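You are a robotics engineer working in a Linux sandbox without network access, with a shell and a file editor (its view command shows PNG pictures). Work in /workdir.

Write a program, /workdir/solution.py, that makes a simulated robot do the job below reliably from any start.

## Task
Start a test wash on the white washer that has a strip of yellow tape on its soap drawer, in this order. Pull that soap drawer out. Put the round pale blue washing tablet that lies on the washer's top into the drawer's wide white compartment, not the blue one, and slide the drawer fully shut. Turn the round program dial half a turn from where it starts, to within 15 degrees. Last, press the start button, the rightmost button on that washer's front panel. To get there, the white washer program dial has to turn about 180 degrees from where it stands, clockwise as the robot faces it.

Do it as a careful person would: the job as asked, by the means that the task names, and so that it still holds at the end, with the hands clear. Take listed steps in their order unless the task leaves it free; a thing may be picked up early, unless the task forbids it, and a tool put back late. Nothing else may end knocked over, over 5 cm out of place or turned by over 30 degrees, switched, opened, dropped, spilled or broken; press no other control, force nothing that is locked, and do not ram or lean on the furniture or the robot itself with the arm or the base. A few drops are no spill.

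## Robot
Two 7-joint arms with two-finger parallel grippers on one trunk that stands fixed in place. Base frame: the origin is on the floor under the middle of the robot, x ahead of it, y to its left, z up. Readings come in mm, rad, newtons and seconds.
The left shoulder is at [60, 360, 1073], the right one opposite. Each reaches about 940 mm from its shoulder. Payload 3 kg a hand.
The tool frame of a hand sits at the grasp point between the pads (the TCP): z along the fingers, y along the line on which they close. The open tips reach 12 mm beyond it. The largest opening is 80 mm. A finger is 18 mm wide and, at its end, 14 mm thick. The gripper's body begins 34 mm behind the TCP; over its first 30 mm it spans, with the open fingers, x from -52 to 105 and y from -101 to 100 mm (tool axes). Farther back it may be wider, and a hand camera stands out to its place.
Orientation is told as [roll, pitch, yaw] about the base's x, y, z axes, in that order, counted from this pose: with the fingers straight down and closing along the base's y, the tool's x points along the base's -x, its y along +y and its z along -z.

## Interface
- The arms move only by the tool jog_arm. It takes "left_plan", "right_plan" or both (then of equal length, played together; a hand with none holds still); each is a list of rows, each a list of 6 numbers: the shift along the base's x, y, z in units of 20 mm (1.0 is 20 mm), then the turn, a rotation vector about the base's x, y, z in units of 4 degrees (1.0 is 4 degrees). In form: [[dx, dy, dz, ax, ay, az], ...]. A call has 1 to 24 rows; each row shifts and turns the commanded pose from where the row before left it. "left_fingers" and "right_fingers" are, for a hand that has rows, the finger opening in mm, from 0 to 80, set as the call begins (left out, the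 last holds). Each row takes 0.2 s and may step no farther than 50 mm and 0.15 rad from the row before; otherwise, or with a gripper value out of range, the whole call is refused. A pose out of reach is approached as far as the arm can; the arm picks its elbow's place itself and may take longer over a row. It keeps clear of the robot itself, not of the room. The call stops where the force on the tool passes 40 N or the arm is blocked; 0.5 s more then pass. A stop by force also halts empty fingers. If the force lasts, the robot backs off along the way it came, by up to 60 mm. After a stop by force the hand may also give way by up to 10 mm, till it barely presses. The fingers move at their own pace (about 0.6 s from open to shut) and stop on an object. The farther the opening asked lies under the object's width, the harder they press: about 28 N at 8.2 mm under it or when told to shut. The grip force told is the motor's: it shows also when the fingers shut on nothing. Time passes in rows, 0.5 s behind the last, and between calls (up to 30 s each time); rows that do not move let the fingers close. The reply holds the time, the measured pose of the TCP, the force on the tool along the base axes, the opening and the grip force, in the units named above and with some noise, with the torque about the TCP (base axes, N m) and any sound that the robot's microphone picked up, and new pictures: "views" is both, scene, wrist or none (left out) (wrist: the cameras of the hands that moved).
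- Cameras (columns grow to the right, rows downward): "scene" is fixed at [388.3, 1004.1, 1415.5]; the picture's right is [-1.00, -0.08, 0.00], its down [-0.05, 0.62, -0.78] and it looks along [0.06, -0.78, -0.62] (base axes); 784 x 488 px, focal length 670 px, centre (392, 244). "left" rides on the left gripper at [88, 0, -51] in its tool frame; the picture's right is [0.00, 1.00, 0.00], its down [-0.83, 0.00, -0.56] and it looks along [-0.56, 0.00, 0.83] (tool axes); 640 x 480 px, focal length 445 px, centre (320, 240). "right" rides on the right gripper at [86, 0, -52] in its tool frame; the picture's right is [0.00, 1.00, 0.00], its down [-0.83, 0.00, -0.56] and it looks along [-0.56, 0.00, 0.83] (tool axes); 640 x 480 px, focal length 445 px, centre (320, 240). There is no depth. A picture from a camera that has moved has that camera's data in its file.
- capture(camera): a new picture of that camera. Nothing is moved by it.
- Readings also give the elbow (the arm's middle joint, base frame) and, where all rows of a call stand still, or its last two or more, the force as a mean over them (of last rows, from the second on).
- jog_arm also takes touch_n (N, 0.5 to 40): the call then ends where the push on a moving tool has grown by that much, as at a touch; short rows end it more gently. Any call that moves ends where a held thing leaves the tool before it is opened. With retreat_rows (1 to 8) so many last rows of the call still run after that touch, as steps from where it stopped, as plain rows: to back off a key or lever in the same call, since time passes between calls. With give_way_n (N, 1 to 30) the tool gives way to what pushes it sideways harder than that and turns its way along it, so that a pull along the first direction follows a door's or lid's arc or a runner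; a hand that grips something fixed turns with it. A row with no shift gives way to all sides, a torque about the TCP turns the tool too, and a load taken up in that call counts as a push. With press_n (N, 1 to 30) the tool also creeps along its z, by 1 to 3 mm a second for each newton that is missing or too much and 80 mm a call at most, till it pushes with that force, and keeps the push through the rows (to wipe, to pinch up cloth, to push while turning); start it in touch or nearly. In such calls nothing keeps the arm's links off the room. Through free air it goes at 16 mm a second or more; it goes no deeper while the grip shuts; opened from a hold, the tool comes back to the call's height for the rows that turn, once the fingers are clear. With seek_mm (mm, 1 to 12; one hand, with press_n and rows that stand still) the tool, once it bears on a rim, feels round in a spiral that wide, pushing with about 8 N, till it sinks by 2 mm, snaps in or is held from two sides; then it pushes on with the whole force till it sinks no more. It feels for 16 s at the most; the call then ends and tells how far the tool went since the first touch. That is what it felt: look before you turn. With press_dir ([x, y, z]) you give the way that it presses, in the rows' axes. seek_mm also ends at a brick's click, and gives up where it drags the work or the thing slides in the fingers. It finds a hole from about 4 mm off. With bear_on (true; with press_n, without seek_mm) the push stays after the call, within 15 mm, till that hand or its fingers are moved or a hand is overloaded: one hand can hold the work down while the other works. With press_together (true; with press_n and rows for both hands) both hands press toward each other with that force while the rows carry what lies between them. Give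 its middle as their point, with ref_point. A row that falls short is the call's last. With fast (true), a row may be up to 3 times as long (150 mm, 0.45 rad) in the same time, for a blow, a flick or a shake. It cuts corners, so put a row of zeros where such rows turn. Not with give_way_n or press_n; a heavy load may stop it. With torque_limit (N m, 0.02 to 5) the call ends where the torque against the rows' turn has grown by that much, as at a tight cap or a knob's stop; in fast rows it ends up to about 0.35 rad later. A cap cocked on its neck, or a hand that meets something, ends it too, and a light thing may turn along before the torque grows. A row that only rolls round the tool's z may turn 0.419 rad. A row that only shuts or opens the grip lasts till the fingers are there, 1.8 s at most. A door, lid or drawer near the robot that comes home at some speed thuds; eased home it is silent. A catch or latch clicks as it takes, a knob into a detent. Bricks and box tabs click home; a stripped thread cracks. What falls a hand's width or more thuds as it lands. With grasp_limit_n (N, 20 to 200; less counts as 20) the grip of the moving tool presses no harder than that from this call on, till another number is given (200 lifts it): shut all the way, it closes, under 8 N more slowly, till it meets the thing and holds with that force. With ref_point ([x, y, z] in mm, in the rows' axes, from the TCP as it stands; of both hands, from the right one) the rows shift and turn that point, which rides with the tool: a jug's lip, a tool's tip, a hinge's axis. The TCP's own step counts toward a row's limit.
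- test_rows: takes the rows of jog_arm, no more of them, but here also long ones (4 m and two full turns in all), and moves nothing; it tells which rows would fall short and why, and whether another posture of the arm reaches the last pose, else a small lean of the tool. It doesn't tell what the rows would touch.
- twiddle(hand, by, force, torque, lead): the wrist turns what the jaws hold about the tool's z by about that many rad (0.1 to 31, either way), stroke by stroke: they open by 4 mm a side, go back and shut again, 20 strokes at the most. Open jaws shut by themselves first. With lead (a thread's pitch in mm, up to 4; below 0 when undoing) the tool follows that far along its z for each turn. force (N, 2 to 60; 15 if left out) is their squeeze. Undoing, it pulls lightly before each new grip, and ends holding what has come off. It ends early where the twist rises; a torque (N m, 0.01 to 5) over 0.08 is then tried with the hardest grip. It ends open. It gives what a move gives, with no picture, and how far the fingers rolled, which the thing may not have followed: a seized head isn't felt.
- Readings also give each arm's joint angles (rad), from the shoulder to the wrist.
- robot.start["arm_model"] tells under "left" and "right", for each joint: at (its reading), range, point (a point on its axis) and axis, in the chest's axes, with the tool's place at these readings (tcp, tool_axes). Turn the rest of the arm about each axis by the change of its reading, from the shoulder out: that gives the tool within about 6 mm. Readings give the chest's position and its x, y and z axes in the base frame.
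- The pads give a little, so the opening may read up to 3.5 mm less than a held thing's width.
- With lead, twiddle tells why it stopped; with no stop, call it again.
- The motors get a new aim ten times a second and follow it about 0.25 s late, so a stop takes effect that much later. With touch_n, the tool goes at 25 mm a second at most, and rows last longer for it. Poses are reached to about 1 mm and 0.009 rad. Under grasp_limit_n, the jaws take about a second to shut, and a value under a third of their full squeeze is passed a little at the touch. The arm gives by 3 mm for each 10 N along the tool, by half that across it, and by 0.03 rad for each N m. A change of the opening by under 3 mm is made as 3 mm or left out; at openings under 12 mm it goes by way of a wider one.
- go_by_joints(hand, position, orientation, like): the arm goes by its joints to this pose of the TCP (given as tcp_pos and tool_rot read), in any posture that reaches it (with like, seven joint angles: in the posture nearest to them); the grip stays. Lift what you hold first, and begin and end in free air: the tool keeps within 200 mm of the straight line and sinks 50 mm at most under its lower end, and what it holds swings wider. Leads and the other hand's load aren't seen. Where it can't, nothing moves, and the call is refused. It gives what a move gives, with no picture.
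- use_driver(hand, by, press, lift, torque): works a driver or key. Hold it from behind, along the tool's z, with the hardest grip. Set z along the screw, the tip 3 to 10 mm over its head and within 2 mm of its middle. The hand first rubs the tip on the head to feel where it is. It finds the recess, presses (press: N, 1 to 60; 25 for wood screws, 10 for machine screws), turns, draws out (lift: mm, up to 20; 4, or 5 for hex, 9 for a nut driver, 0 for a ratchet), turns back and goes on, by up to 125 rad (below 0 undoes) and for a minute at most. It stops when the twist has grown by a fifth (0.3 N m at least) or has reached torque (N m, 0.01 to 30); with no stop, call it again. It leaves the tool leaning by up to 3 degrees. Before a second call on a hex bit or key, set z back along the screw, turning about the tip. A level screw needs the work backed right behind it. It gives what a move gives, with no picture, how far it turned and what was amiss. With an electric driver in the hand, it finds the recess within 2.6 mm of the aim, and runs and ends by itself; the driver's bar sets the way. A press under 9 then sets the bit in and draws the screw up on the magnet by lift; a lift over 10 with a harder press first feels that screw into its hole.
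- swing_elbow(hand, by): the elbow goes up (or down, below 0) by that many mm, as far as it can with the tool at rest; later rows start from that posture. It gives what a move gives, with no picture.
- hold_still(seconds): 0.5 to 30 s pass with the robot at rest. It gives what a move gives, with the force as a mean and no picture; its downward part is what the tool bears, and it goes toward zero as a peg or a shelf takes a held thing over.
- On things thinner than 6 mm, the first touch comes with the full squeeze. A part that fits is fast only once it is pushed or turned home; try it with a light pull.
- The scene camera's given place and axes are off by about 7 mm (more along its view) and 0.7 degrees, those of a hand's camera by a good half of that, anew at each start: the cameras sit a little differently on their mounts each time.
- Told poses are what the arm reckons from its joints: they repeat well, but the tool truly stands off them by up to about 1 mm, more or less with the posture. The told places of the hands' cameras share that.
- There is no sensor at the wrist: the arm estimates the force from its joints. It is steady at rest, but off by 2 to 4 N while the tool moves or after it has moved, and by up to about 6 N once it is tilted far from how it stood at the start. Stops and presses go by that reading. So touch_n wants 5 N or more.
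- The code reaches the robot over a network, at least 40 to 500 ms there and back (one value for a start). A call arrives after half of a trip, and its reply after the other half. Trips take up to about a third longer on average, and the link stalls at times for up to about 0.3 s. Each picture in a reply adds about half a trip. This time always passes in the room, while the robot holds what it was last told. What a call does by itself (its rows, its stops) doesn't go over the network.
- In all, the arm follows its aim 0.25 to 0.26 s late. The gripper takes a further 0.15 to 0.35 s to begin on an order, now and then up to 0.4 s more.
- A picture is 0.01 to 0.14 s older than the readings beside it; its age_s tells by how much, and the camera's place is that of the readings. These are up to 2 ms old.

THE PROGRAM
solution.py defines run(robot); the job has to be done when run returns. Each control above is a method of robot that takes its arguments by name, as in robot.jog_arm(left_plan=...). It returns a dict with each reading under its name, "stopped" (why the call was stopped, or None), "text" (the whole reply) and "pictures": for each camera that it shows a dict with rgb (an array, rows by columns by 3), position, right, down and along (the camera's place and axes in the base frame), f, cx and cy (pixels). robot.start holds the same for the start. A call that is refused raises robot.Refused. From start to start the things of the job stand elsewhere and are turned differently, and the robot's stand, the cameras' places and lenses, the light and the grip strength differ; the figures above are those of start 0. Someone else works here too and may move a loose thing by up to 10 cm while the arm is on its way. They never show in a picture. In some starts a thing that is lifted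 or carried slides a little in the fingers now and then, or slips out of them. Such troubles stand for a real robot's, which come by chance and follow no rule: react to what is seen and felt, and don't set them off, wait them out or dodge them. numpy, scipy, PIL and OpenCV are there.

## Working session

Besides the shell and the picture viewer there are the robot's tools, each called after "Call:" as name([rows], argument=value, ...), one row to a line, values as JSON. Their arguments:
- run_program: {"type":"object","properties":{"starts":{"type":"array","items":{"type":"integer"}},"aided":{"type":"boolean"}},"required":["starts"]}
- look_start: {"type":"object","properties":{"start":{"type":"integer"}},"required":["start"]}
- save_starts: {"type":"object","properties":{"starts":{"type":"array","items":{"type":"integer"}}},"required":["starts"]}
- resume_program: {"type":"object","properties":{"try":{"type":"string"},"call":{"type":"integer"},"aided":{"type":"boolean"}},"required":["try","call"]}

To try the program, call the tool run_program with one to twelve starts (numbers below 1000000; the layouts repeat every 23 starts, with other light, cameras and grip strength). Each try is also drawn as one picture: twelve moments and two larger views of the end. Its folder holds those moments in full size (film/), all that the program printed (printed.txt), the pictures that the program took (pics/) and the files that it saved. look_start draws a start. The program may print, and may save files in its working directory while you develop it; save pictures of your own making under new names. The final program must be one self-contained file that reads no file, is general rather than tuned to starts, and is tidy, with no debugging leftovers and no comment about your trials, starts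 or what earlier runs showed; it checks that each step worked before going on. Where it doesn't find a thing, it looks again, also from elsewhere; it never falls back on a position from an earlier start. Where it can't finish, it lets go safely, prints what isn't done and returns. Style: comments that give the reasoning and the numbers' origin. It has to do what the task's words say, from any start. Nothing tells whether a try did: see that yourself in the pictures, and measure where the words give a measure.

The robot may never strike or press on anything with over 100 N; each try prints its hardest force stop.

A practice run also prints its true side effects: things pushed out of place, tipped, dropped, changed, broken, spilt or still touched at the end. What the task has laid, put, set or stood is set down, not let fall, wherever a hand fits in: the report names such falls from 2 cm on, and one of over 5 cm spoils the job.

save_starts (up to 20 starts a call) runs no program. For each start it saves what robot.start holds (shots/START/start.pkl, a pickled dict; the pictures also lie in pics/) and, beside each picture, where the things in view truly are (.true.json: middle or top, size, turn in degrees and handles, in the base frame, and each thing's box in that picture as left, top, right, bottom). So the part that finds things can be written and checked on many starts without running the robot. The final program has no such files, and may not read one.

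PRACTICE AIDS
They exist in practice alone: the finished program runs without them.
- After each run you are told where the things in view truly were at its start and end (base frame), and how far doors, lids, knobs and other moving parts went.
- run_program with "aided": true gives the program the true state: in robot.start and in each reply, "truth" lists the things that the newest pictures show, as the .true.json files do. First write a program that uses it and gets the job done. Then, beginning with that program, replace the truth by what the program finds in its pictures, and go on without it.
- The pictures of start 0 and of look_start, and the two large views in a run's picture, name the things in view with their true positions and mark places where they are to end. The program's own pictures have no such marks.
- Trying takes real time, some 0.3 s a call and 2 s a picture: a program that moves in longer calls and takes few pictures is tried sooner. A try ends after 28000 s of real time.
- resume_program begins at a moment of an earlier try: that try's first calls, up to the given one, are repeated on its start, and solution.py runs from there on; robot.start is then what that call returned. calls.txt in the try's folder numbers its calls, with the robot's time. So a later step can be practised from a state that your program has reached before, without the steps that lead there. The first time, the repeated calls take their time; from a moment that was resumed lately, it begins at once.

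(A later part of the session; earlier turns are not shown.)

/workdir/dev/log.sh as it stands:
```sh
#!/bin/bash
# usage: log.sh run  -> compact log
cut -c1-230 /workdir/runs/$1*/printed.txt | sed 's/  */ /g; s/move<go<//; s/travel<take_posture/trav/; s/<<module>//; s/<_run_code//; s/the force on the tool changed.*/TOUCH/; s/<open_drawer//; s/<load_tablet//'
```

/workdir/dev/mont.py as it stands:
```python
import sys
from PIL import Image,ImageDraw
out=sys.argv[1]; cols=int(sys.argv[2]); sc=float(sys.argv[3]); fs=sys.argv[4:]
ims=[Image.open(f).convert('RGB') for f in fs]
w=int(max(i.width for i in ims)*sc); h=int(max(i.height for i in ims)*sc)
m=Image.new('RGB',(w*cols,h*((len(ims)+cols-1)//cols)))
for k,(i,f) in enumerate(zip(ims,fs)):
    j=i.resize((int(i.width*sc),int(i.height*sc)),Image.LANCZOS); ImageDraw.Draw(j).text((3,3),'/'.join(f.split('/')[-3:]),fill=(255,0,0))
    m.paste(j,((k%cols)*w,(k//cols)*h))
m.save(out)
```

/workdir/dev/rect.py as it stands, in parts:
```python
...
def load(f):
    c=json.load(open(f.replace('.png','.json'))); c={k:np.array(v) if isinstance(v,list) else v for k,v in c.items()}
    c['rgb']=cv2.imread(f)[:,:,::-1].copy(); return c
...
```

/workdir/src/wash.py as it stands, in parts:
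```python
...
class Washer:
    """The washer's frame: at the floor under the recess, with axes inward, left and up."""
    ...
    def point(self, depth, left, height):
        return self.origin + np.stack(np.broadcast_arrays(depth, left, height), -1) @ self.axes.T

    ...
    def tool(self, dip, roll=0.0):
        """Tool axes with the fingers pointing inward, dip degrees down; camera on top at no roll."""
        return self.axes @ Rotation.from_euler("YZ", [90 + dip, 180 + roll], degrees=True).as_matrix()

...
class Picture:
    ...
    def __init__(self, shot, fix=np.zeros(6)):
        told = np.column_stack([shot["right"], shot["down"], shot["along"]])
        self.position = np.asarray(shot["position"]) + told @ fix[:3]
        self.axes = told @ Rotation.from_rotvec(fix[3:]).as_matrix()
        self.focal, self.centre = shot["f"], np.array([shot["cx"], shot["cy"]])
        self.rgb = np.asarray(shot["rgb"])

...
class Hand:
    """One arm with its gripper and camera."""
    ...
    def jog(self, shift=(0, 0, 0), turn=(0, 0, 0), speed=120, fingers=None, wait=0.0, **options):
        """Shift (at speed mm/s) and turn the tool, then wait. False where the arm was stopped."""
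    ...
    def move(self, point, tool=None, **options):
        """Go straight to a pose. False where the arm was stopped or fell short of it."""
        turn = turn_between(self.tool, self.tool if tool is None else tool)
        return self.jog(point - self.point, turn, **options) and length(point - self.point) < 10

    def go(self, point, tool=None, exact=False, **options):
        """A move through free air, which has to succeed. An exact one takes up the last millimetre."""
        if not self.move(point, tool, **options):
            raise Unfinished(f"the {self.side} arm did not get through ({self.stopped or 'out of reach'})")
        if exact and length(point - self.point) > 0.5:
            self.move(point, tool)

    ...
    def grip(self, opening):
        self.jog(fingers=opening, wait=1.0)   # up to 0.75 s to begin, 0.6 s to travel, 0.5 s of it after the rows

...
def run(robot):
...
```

```bash
cd /workdir; dev/log.sh 020 | grep -v "best_post\|camera_fix" | cut -c1-150 | grep -n "turn_dial\|pointer\|find_dial\|trav\|free_route" | tail -62; python3 - <<'EOF'
import glob,json,subprocess
fs=[]
for f in sorted(glob.glob('runs/020_start3/pics/*right.json'))+sorted(glob.glob('runs/020_start3/pics/*left.json')):
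    p=json.load(open(f))['position']
    if abs(p[1]-153)<15 and p[2]<900: fs.append(f.replace('.json','.png'))
subprocess.run(['python3','dev/mont.py','/tmp/m1.png','4','0.55']+fs)
EOF
```

```text
57: 83.8 r turn_dial [ -47.1 -190.8 777.7] F [ 0.7 -3.8 -0.7] g 80.1 q [ 1.28 1.41 -0.03 0.91 -1.76 1.34 -1.42]
58: 84.8 r turn_dial [ -48.1 -191.4 776.6] F [ 0.7 -4. -1.3] g 80.1 q [ 1.28 1.41 -0.03 0.92 -1.76 1.34 -1.41]
59: 87.1 r feel<turn_dial [ -17.5 -191.4 776.6] F [ 0.6 -3.3 -1.7] g 80.1 q [ 1.24 1.48 -0.05 0.8 -1.76 1.29 -1.46]
60: 89.5 r grip<turn_dial [ -17.9 -191.2 776.8] F [-0.6 -4.7 -1.8] g 51.0 q [ 1.24 1.47 -0.05 0.8 -1.76 1.29 -1.46]
61: 92.6 r turn_dial [ -18. -191.3 776.6] F [ 0.1 -2.7 -1.4] g 50.7 q [ 1.2 1.47 0.03 0.81 -1.83 1.32 -0.2 ] heard: click, click
62: 94.9 r grip<turn_dial [ -18. -191.3 776.6] F [-0.2 -3. -1.5] g 79.8 q [ 1.2 1.47 0.03 0.81 -1.83 1.32 -0.21]
63: 96.2 r turn_dial [ -47.6 -190.5 777.6] F [ 0.5 -4.5 -2.5] g 79.8 q [ 1.24 1.41 0.03 0.91 -1.81 1.36 -0.17]
64: 98.2 r turn_dial [ -48.3 -191.6 776.2] F [ 1.2 -4.3 -2.6] g 79.8 q [ 1.26 1.41 -0. 0.92 -1.78 1.35 -0.79]
65: > pointer_angle 97.0
66: > free_route (3, '[ 1.27 0.89 -0.08 1.86 -1.87 1.38 -0.35]')
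67: 101.3 r trav<bring_hand [ 200. -557. 1396.8] F [ 1.5 -4.7 -0.5] g 79.8 q [ 1. 0.4 -0.39 1.29 -1.59 1.32 -0.78]
68: 102.7 r trav<bring_hand [ 189.6 -634.3 1341.7] F [ 0.5 -2.1 -0.2] g 79.8 q [ 1. 0.23 -0.41 1.61 -1.62 1.33 -0.63]
69: 105.4 r trav<bring_hand [ -57.6 -367.9 802.9] F [ 1.2 -2.9 -2.8] g 79.8 q [ 1.27 0.89 -0.09 1.85 -1.87 1.38 -0.35]
79: > free_route (2, '[ 1.2 1.14 0.09 1.17 -1.72 1.27 -0.85]')
80: 124.2 r trav<bring_hand [-106.4 -180.5 908.7] F [ 0.5 -2.7 -2.2] g 0.0 q [ 1.03 0.83 0.28 1.46 -1.58 0.98 -1.09]
81: 125.6 r trav<bring_hand [ -58.5 -189.9 837. ] F [-0.7 -2.4 -1.6] g 0.0 q [ 1.19 1.14 0.1 1.17 -1.73 1.27 -0.84]
83: 129.2 r grip<turn_dial [ -57.7 -190.5 837.1] F [-0.9 -2.7 -0.9] g 79.8 q [ 1.19 1.14 0.1 1.18 -1.73 1.27 -0.84]
84: 131.3 r turn_dial [ -48.7 -189.3 777.3] F [ 0.2 -4.7 -3.1] g 79.8 q [ 1.25 1.42 0.02 0.89 -1.8 1.36 -0.81]
85: > find_dial -191.0
86: > pointer_angle 96.0
87: 132.9 r turn_dial [ -47.4 -190.6 776.7] F [-0.7 -2.7 -2.7] g 79.8 q [ 1.26 1.41 0.01 0.91 -1.78 1.35 -1.11]
88: 133.8 r turn_dial [ -48.2 -191.4 776.9] F [-0.5 -4. -3. ] g 79.8 q [ 1.26 1.41 0. 0.92 -1.78 1.35 -1.11]
89: 136.2 r feel<turn_dial [ -17.8 -191.5 777.2] F [-1.4 -4. -2.4] g 79.8 q [ 1.22 1.47 -0.01 0.81 -1.79 1.31 -1.15]
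90: 138.5 r grip<turn_dial [ -17.9 -191. 777.2] F [-2.2 0.5 -1.9] g 51.5 q [ 1.22 1.47 -0.01 0.81 -1.79 1.3 -1.15]
91: 140.6 r turn_dial [ -17.9 -191.4 777.2] F [ 0.1 -3.5 -3.6] g 51.5 q [ 1.22 1.47 -0.01 0.81 -1.79 1.3 -0.52] heard: click
92: 142.9 r grip<turn_dial [ -17.9 -191.4 777.2] F [ 0. -4.2 -3.7] g 80.1 q [ 1.22 1.47 -0.01 0.81 -1.79 1.3 -0.52]
93: 144.2 r turn_dial [ -47.3 -191.1 777. ] F [ 1.3 -3.4 -3.6] g 80.1 q [ 1.26 1.41 -0.01 0.92 -1.78 1.35 -0.48]
94: 145.6 r turn_dial [ -48.1 -190.8 777.2] F [-0.1 -4.3 -2.6] g 80.1 q [ 1.27 1.41 -0.02 0.91 -1.76 1.34 -0.79]
95: > pointer_angle 135.0
96: > free_route (3, '[ 1.29 0.9 -0.1 1.86 -1.86 1.37 -0.35]')
97: 148.7 r trav<bring_hand [ 199.7 -558.1 1398.2] F [ 1.3 -0.3 -0.4] g 80.1 q [ 1.01 0.4 -0.41 1.29 -1.58 1.32 -0.79]
98: 150.2 r trav<bring_hand [ 190.4 -635. 1341.1] F [ 1.5 -2.2 2.8] g 80.1 q [ 1.07 0.24 -0.5 1.61 -1.6 1.31 -0.63]
99: 152.9 r trav<bring_hand [ -56.4 -368.5 802.6] F [ 0.5 -4.3 -4.7] g 80.1 q [ 1.29 0.89 -0.11 1.85 -1.86 1.37 -0.35]
109: > free_route (2, '[ 1.2 1.14 0.09 1.17 -1.72 1.27 -0.85]')
110: 171.8 r trav<bring_hand [-108.7 -179.1 907.7] F [ 1.1 -1.2 -1.9] g 0.0 q [ 1.03 0.83 0.28 1.46 -1.57 0.97 -1.09]
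111: 173.3 r trav<bring_hand [ -58.5 -189.4 837.6] F [ 1.3 -2.2 -3.1] g 0.0 q [ 1.19 1.15 0.1 1.17 -1.73 1.27 -0.85]
113: 177.4 r grip<turn_dial [ -57.6 -190.6 836.3] F [ 2. -2.1 -3.4] g 79.8 q [ 1.19 1.15 0.1 1.18 -1.73 1.27 -0.84]
114: 179.5 r turn_dial [ -48.4 -189.7 777.4] F [ 2.4 -2.8 -2.8] g 79.8 q [ 1.25 1.41 0.02 0.91 -1.8 1.36 -0.79]
115: > find_dial -191.25
116: > pointer_angle 136.0
117: 181.8 r turn_dial [ -46.8 -191.7 776.7] F [ 0.1 -1.8 -1.6] g 79.8 q [ 1.26 1.41 -0.01 0.92 -1.77 1.34 -1.42]
118: 182.7 r turn_dial [ -48.2 -191.9 776.5] F [ 0.9 -2.2 -1.4] g 79.8 q [ 1.27 1.41 -0.02 0.92 -1.77 1.35 -1.41]
119: 185.0 r feel<turn_dial [ -17.9 -190.4 777.2] F [ 0.5 -1.6 -5.7] g 79.8 q [ 1.23 1.48 -0.03 0.79 -1.77 1.3 -1.46]
120: 187.4 r grip<turn_dial [ -18. -190.3 777.5] F [ 0.7 -1.4 -5.5] g 51.8 q [ 1.23 1.48 -0.03 0.79 -1.77 1.3 -1.46]
121: 190.5 r turn_dial [ -18.2 -191.9 777.6] F [ -2.6 -10.8 -1.4] g 51.8 q [ 1.23 1.48 -0.03 0.79 -1.77 1.31 -0.2 ] heard: click
122: 193.3 r grip<turn_dial [ -18.2 -191.9 777.6] F [-0.4 -3.5 -3. ] g 79.8 q [ 1.23 1.48 -0.03 0.79 -1.77 1.31 -0.2 ]
123: 194.6 r turn_dial [ -47.6 -189.5 777. ] F [ 0.7 -4.1 -2.5] g 79.8 q [ 1.27 1.43 -0.02 0.89 -1.75 1.34 -0.17]
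124: 196.5 r turn_dial [ -48.6 -191.6 776.9] F [ 2. -3.1 -1.7] g 79.8 q [ 1.29 1.4 -0.05 0.93 -1.73 1.32 -0.79]
125: > pointer_angle 224.0
126: 198.0 r turn_dial [ -47.2 -191.5 776.9] F [ 1.3 -4.2 -2.6] g 79.8 q [ 1.29 1.42 -0.05 0.9 -1.73 1.33 -0.65]
127: 198.9 r turn_dial [ -49.1 -190.5 777. ] F [ 1.1 -2.9 -3.8] g 79.8 q [ 1.29 1.41 -0.06 0.92 -1.74 1.33 -0.65]
128: 201.2 r feel<turn_dial [ -17.1 -191.7 776.2] F [ 0.3 -3.2 -2.3] g 79.8 q [ 1.25 1.48 -0.07 0.81 -1.74 1.28 -0.69]
129: 204.5 r grip<turn_dial [ -17.7 -191.3 776.6] F [ 0.7 -2.4 -2.5] g 51.8 q [ 1.25 1.47 -0.07 0.81 -1.74 1.28 -0.69]
130: 206.0 r turn_dial [ -17.9 -191.3 776.7] F [ 0.6 -3.7 -7. ] g 51.8 q [ 1.25 1.47 -0.08 0.81 -1.73 1.27 -0.96]
131: 209.5 r grip<turn_dial [ -17.9 -191.2 775.7] F [ 2.2 -2.6 -1.4] g 79.8 q [ 1.25 1.47 -0.08 0.81 -1.72 1.27 -0.97]
132: 210.8 r turn_dial [ -47.3 -191.3 778.2] F [ 2. -3.1 -1.2] g 79.8 q [ 1.3 1.41 -0.08 0.92 -1.71 1.31 -0.93]
133: 211.9 r turn_dial [ -48.1 -192.1 776.9] F [ 2.2 -3.2 -0.9] g 79.8 q [ 1.3 1.41 -0.08 0.92 -1.71 1.32 -0.78]
134: > pointer_angle 204.0
135: > free_route (3, '[ 1.33 0.9 -0.15 1.85 -1.83 1.34 -0.34]')
136: 215.1 r trav<bring_hand [ 200.3 -560.6 1396.4] F [ 1.6 -3.6 -1. ] g 79.8 q [ 1.05 0.4 -0.46 1.29 -1.54 1.29 -0.78]
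137: 216.4 r trav<bring_hand [ 191.5 -634.7 1337.7] F [ 0.3 -2.7 -0.3] g 79.8 q [ 1.05 0.23 -0.48 1.61 -1.58 1.29 -0.62]
138: 219.2 r trav<bring_hand [ -57.1 -368.1 802.9] F [ 0.8 -3.1 -1.1] g 79.8 q [ 1.34 0.9 -0.16 1.85 -1.83 1.34 -0.35]
```

View /tmp/m1.png

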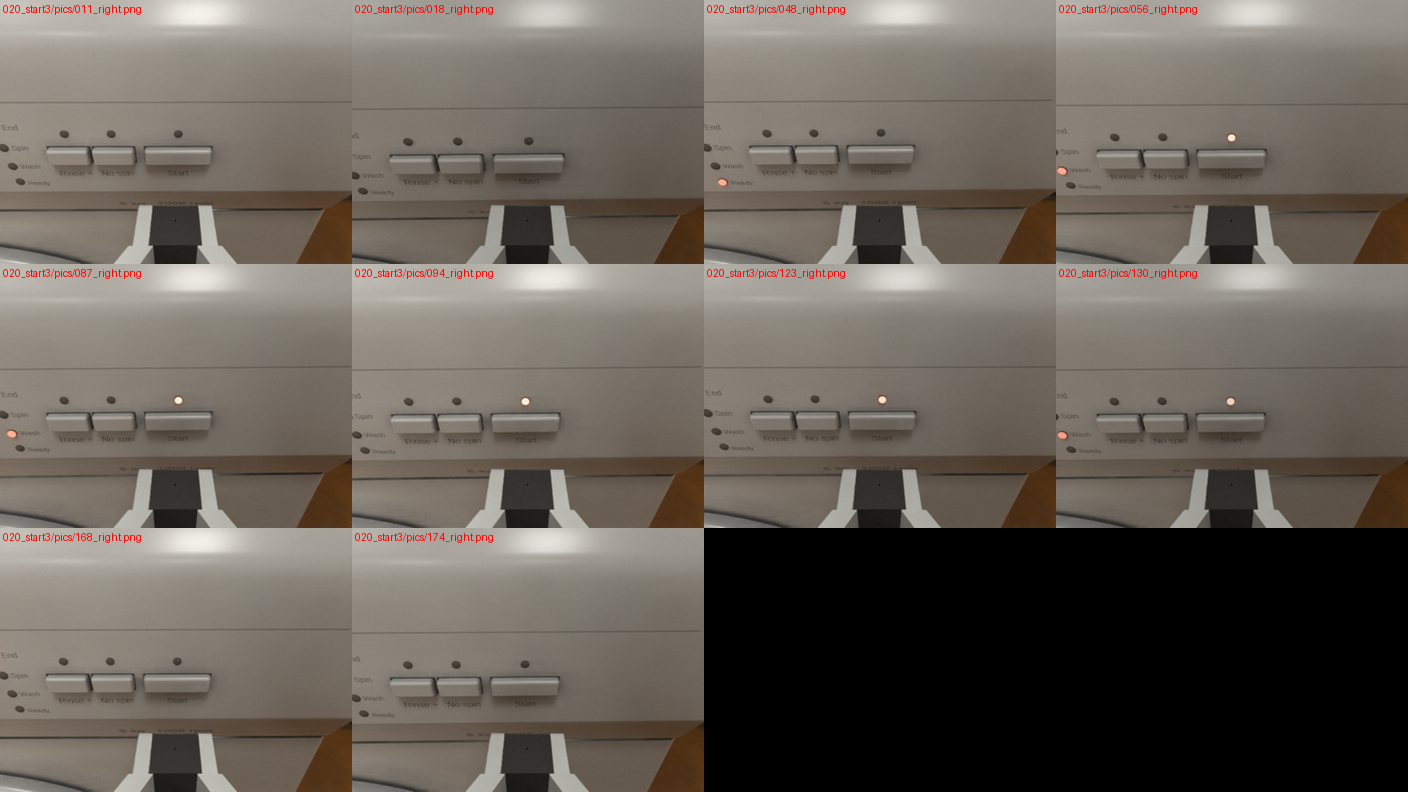

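```bash
cd /workdir; grep -n "" runs/017_start5/calls.txt | sed -n 72,84p; cat > dev/e13.py <<'EOF'

import pickle
ANGLES=__ANGLES__
def run(robot):
    st=pickle.load(open('/workdir/shots/5/start.pkl','rb')) if False else None
    class H(Hand):
        def __init__(s,robot,side): s.robot,s.side,s.fixes=robot,side,[]; s.read(robot.start)
        def read(s,reply):
            Hand.read(s,reply); t=reply.get('truth'); t=t.get('things',[]) if isinstance(t,dict) else t or []
            s.dial=[x.get('now') for x in t if 'dial' in x['name']]; s.heard=[l for l in reply['text'].split('\n') if 'heard' in l]
    h=H(robot,'right'); w=Washer(664.82,1.19,np.radians(-45.64)); at=180.1
    for a in ANGLES:
        h.go(w.point(-48,-190.2,777),w.tool(0),fingers=80,wait=0.6); h.go(w.point(-18,-190.2,777),exact=True,speed=30); h.grip(0)
        h.jog(turn=np.radians(a-at)*w.inward,wait=0.4); hd=h.heard; h.grip(80); h.go(w.point(-48,-190.2,777),w.tool(0),views='wrist'); at=h.dial[0]
        h.go(w.point(-48,-368,772),fingers=0,views='wrist'); h.go(w.point(-22,-368,772),speed=40)
        h.jog(15*w.inward,speed=5,touch_n=10); c=h.heard; h.jog(2*w.inward); h.move(w.point(-46,-355,772),views='wrist')
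        print('asked',a,'dial',at,hd,'press',c)
EOF
python3 - <<'EOF'
s=open('/workdir/src/wash.py').read()+open('/workdir/dev/e13.py').read().replace('__ANGLES__','[177,174,171,168,165]')
open('/workdir/solution.py','w').write(s)
EOF
```

```text
72:72 140.0 s jog_arm
73:73 142.2 s jog_arm
74:74 142.6 s capture
75:75 146.6 s jog_arm
76:76 147.7 s jog_arm
77:77 150.2 s jog_arm
78:78 152.7 s jog_arm
79:79 158.5 s jog_arm
80:80 160.2 s jog_arm
81:81 162.7 s jog_arm
82:82 164.2 s jog_arm
83:83 167.9 s jog_arm
84:84 168.3 s capture
```

Call:
resume_program(try="runs/017_start5", call=84, aided=true)

```text
start 5: the program ran to its end; ended at 291 s after 57 calls; force stops 0; side effects: none; picture: runs/021_start5/film.png
truly, at the start (base frame, mm): white washer soap drawer middle [711.0, -29.0, 770.0], slid to 0.0 (shut 0.0, open 170.0); washing tablet middle [694.0, -206.0, 857.0], turned -135.0 degrees; white washer program dial middle [522.0, -125.0, 777.0], turned to 0.0 degrees (shut 0.0, open 324.0); white washer start button middle [403.0, -257.0, 772.0], slid to -0.0 (shut 0.0, open 2.0); white washer no spin button middle [426.0, -234.0, 772.0], slid to -0.0 (shut 0.0, open 2.0); white washer rinse plus button middle [442.0, -217.0, 772.0], slid to -0.0 (shut 0.0, open 2.0); masking tape strip middle [665.0, 3.0, 792.0], turned -135.0 degrees
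truly, at the end (base frame, mm): white washer soap drawer middle [711.0, -29.0, 770.0], slid to -0.0 (shut 0.0, open 170.0); white washer program dial middle [522.0, -125.0, 777.0], turned to 165.1 degrees (shut 0.0, open 324.0); white washer start button middle [403.0, -257.0, 772.0], slid to -0.0 (shut 0.0, open 2.0); white washer no spin button middle [426.0, -234.0, 772.0], slid to -0.0 (shut 0.0, open 2.0); white washer rinse plus button middle [442.0, -217.0, 772.0], slid to -0.0 (shut 0.0, open 2.0); white washer door middle [540.0, -133.0, 468.0], turned to 0.0 degrees (shut 0.0, open 135.0); masking tape strip middle [665.0, 3.0, 792.0], turned -135.0 degrees
truly, parts that move: white washer soap drawer slides from 0 (shut) to 170 (open) mm: 0 at the start, 0 to 170 on the way, -0 at the end; white washer program dial turns from 0 (shut) to 324 (open) degrees: 0 at the start, 0 to 180.1 on the way, 165.1 at the end; white washer start button slides from 0 (shut) to 2 (open) mm: -0 at the start, -0 to 2 on the way, -0 at the end; white washer no spin button slides from 0 (shut) to 2 (open) mm: -0 at the start, -0 to -0 on the way, -0 at the end; white washer rinse plus button slides from 0 (shut) to 2 (open) mm: -0 at the start, -0 to -0 on the way, -0 at the end; white washer door turns from 0 (shut) to 135 (open) degrees: 0 at the start, 0 to 0 on the way, 0 at the end; grey washer-dryer drum light button slides from 0 (shut) to 2 (open) mm: -0 at the start, -0 to -0 on the way, -0 at the end
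asked 177 dial 177.3 [] press ['heard: click']
asked 174 dial 174.2 [] press ['heard: click']
asked 171 dial 171.1 [] press ['heard: click']
asked 168 dial 168.0 [] press ['heard: click']
asked 165 dial 165.1 [] press ['heard: click']
```

```bash
cd /workdir; python3 dev/mont.py /tmp/m1.png 6 0.42 $(ls runs/021_start5/pics/*right.png | tail -15)
```

```text
(no output)
```

View /tmp/m1.png

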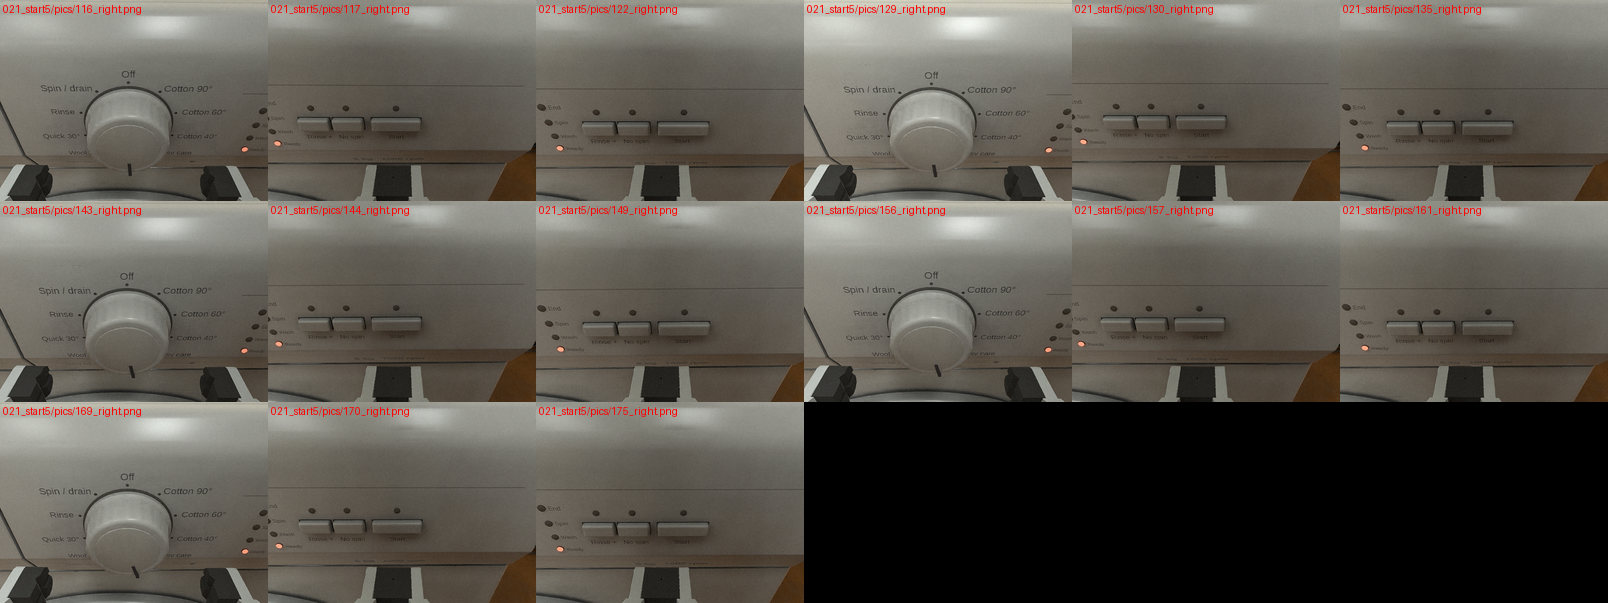

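```bash
cd /workdir; python3 - <<'EOF'
s=open('/workdir/src/wash.py').read()+open('/workdir/dev/e13.py').read().replace('__ANGLES__','[184,189,194,200,216,180,144,108,72,36]')
open('/workdir/solution.py','w').write(s)
EOF
dev/log.sh 020 | grep "pointer\|heard" | cut -c1-170
```

```text
 20.3 r press_start [ -11.7 -367.8 772.3] F [-8.7 -5.8 -0.3] g 0.0 q [ 1.27 1.02 -0.18 1.72 -1.87 1.29 -0.34] heard: click
 > pointer_angle 0.0
 41.9 r turn_dial [ -18.2 -191.2 776.3] F [ 1.3 -2.6 -2.7] g 50.7 q [ 1.23 1.47 -0.03 0.81 -1.78 1.3 -0.51] heard: click
 > pointer_angle 30.0
 68.7 r press_start [ -12.3 -368.9 771.5] F [-2.6 -2.5 -0.5] g 0.0 q [ 1.25 1.01 -0.15 1.73 -1.89 1.3 -0.34] heard: click stopped in row 24 (right hand): TOUCH
 > pointer_angle 30.0
 92.6 r turn_dial [ -18. -191.3 776.6] F [ 0.1 -2.7 -1.4] g 50.7 q [ 1.2 1.47 0.03 0.81 -1.83 1.32 -0.2 ] heard: click, click
 > pointer_angle 97.0
 119.1 r press_start [ -12.6 -369.5 772.2] F [-2.7 -2.5 -3.1] g 0.0 q [ 1.22 1.01 -0.12 1.73 -1.91 1.33 -0.34] heard: click stopped in row 22 (right hand): TOUCH
 > pointer_angle 96.0
 140.6 r turn_dial [ -17.9 -191.4 777.2] F [ 0.1 -3.5 -3.6] g 51.5 q [ 1.22 1.47 -0.01 0.81 -1.79 1.3 -0.52] heard: click
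 > pointer_angle 135.0
 166.8 r press_start [ -12.4 -368.9 771.6] F [-0.9 -3.7 -0.1] g 0.0 q [ 1.24 1.01 -0.14 1.73 -1.91 1.31 -0.33] heard: click stopped in row 24 (right hand): TOUCH
 > pointer_angle 136.0
 190.5 r turn_dial [ -18.2 -191.9 777.6] F [ -2.6 -10.8 -1.4] g 51.8 q [ 1.23 1.48 -0.03 0.79 -1.77 1.31 -0.2 ] heard: click
 > pointer_angle 224.0
 > pointer_angle 204.0
 232.6 r press_start [ -12.2 -368.3 772.5] F [-2.2 -2.4 -1.1] g 0.0 q [ 1.28 1.02 -0.19 1.72 -1.87 1.29 -0.34] heard: click stopped in row 24 (right hand): TOUCH
```

Call:
resume_program(try="runs/017_start5", call=84, aided=true)

```text
start 5: the program ran to its end; ended at 427 s after 116 calls; force stops 0; side effects: none; picture: runs/022_start5/film.png
truly, at the start (base frame, mm): white washer soap drawer middle [711.0, -29.0, 770.0], slid to 0.0 (shut 0.0, open 170.0); washing tablet middle [694.0, -206.0, 857.0], turned -135.0 degrees; white washer program dial middle [522.0, -125.0, 777.0], turned to 0.0 degrees (shut 0.0, open 324.0); white washer start button middle [403.0, -257.0, 772.0], slid to -0.0 (shut 0.0, open 2.0); white washer no spin button middle [426.0, -234.0, 772.0], slid to -0.0 (shut 0.0, open 2.0); white washer rinse plus button middle [442.0, -217.0, 772.0], slid to -0.0 (shut 0.0, open 2.0); masking tape strip middle [665.0, 3.0, 792.0], turned -135.0 degrees
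truly, at the end (base frame, mm): white washer soap drawer middle [711.0, -29.0, 770.0], slid to -0.0 (shut 0.0, open 170.0); white washer program dial middle [522.0, -125.0, 777.0], turned to 36.0 degrees (shut 0.0, open 324.0); white washer start button middle [403.0, -257.0, 772.0], slid to -0.0 (shut 0.0, open 2.0); white washer no spin button middle [426.0, -234.0, 772.0], slid to -0.0 (shut 0.0, open 2.0); white washer rinse plus button middle [442.0, -217.0, 772.0], slid to -0.0 (shut 0.0, open 2.0); grey guest towel middle [595.0, -304.0, 512.0], its own corners [[735.0, -107.0, 566.0], [495.0, -375.0, 524.0], [532.0, -373.0, 474.0], [722.0, -373.0, 487.0]], 35% lying open; white washer door middle [540.0, -133.0, 468.0], turned to 0.0 degrees (shut 0.0, open 135.0); masking tape strip middle [665.0, 3.0, 792.0], turned -135.0 degrees
truly, parts that move: white washer soap drawer slides from 0 (shut) to 170 (open) mm: 0 at the start, 0 to 0 on the way, -0 at the end; white washer program dial turns from 0 (shut) to 324 (open) degrees: 0 at the start, 0 to 216.2 on the way, 36 at the end; white washer start button slides from 0 (shut) to 2 (open) mm: -0 at the start, -0 to 2 on the way, -0 at the end; white washer no spin button slides from 0 (shut) to 2 (open) mm: -0 at the start, -0 to -0 on the way, -0 at the end; white washer rinse plus button slides from 0 (shut) to 2 (open) mm: -0 at the start, -0 to -0 on the way, -0 at the end; white washer door turns from 0 (shut) to 135 (open) degrees: 0 at the start, 0 to 0 on the way, 0 at the end
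asked 184 dial 184.0 [] press ['heard: click']
asked 189 dial 189.1 [] press ['heard: click']
asked 194 dial 194.2 [] press ['heard: click']
asked 200 dial 200.4 [] press ['heard: click']
asked 216 dial 216.0 ['heard: click'] press ['heard: click']
asked 180 dial 180.3 [] press ['heard: click']
asked 144 dial 144.1 ['heard: click'] press ['heard: click']
asked 108 dial 108.3 ['heard: click'] press ['heard: click']
asked 72 dial 71.8 ['heard: click'] press ['heard: click']
asked 36 dial 36.0 ['heard: click'] press ['heard: click']
```

```bash
cd /workdir; python3 - <<'EOF'
import glob,cv2,numpy as np
fs=sorted(glob.glob('runs/022_start5/pics/*right.png'))[-30:]
rows=[]
for k,a in enumerate([184,189,194,200,216,180,144,108,72,36]):
    ims=[cv2.imread(f)[220:380,0:400] for f in fs[3*k+1:3*k+3]]
    im=np.hstack(ims); cv2.putText(im,f'{a}: before | after',(250,20),0,0.6,(0,0,255),2); rows.append(im)
cv2.imwrite('/tmp/m1.png',np.hstack([np.vstack(rows[:5]),np.vstack(rows[5:])]))
EOF
```

```text
(no output)
```

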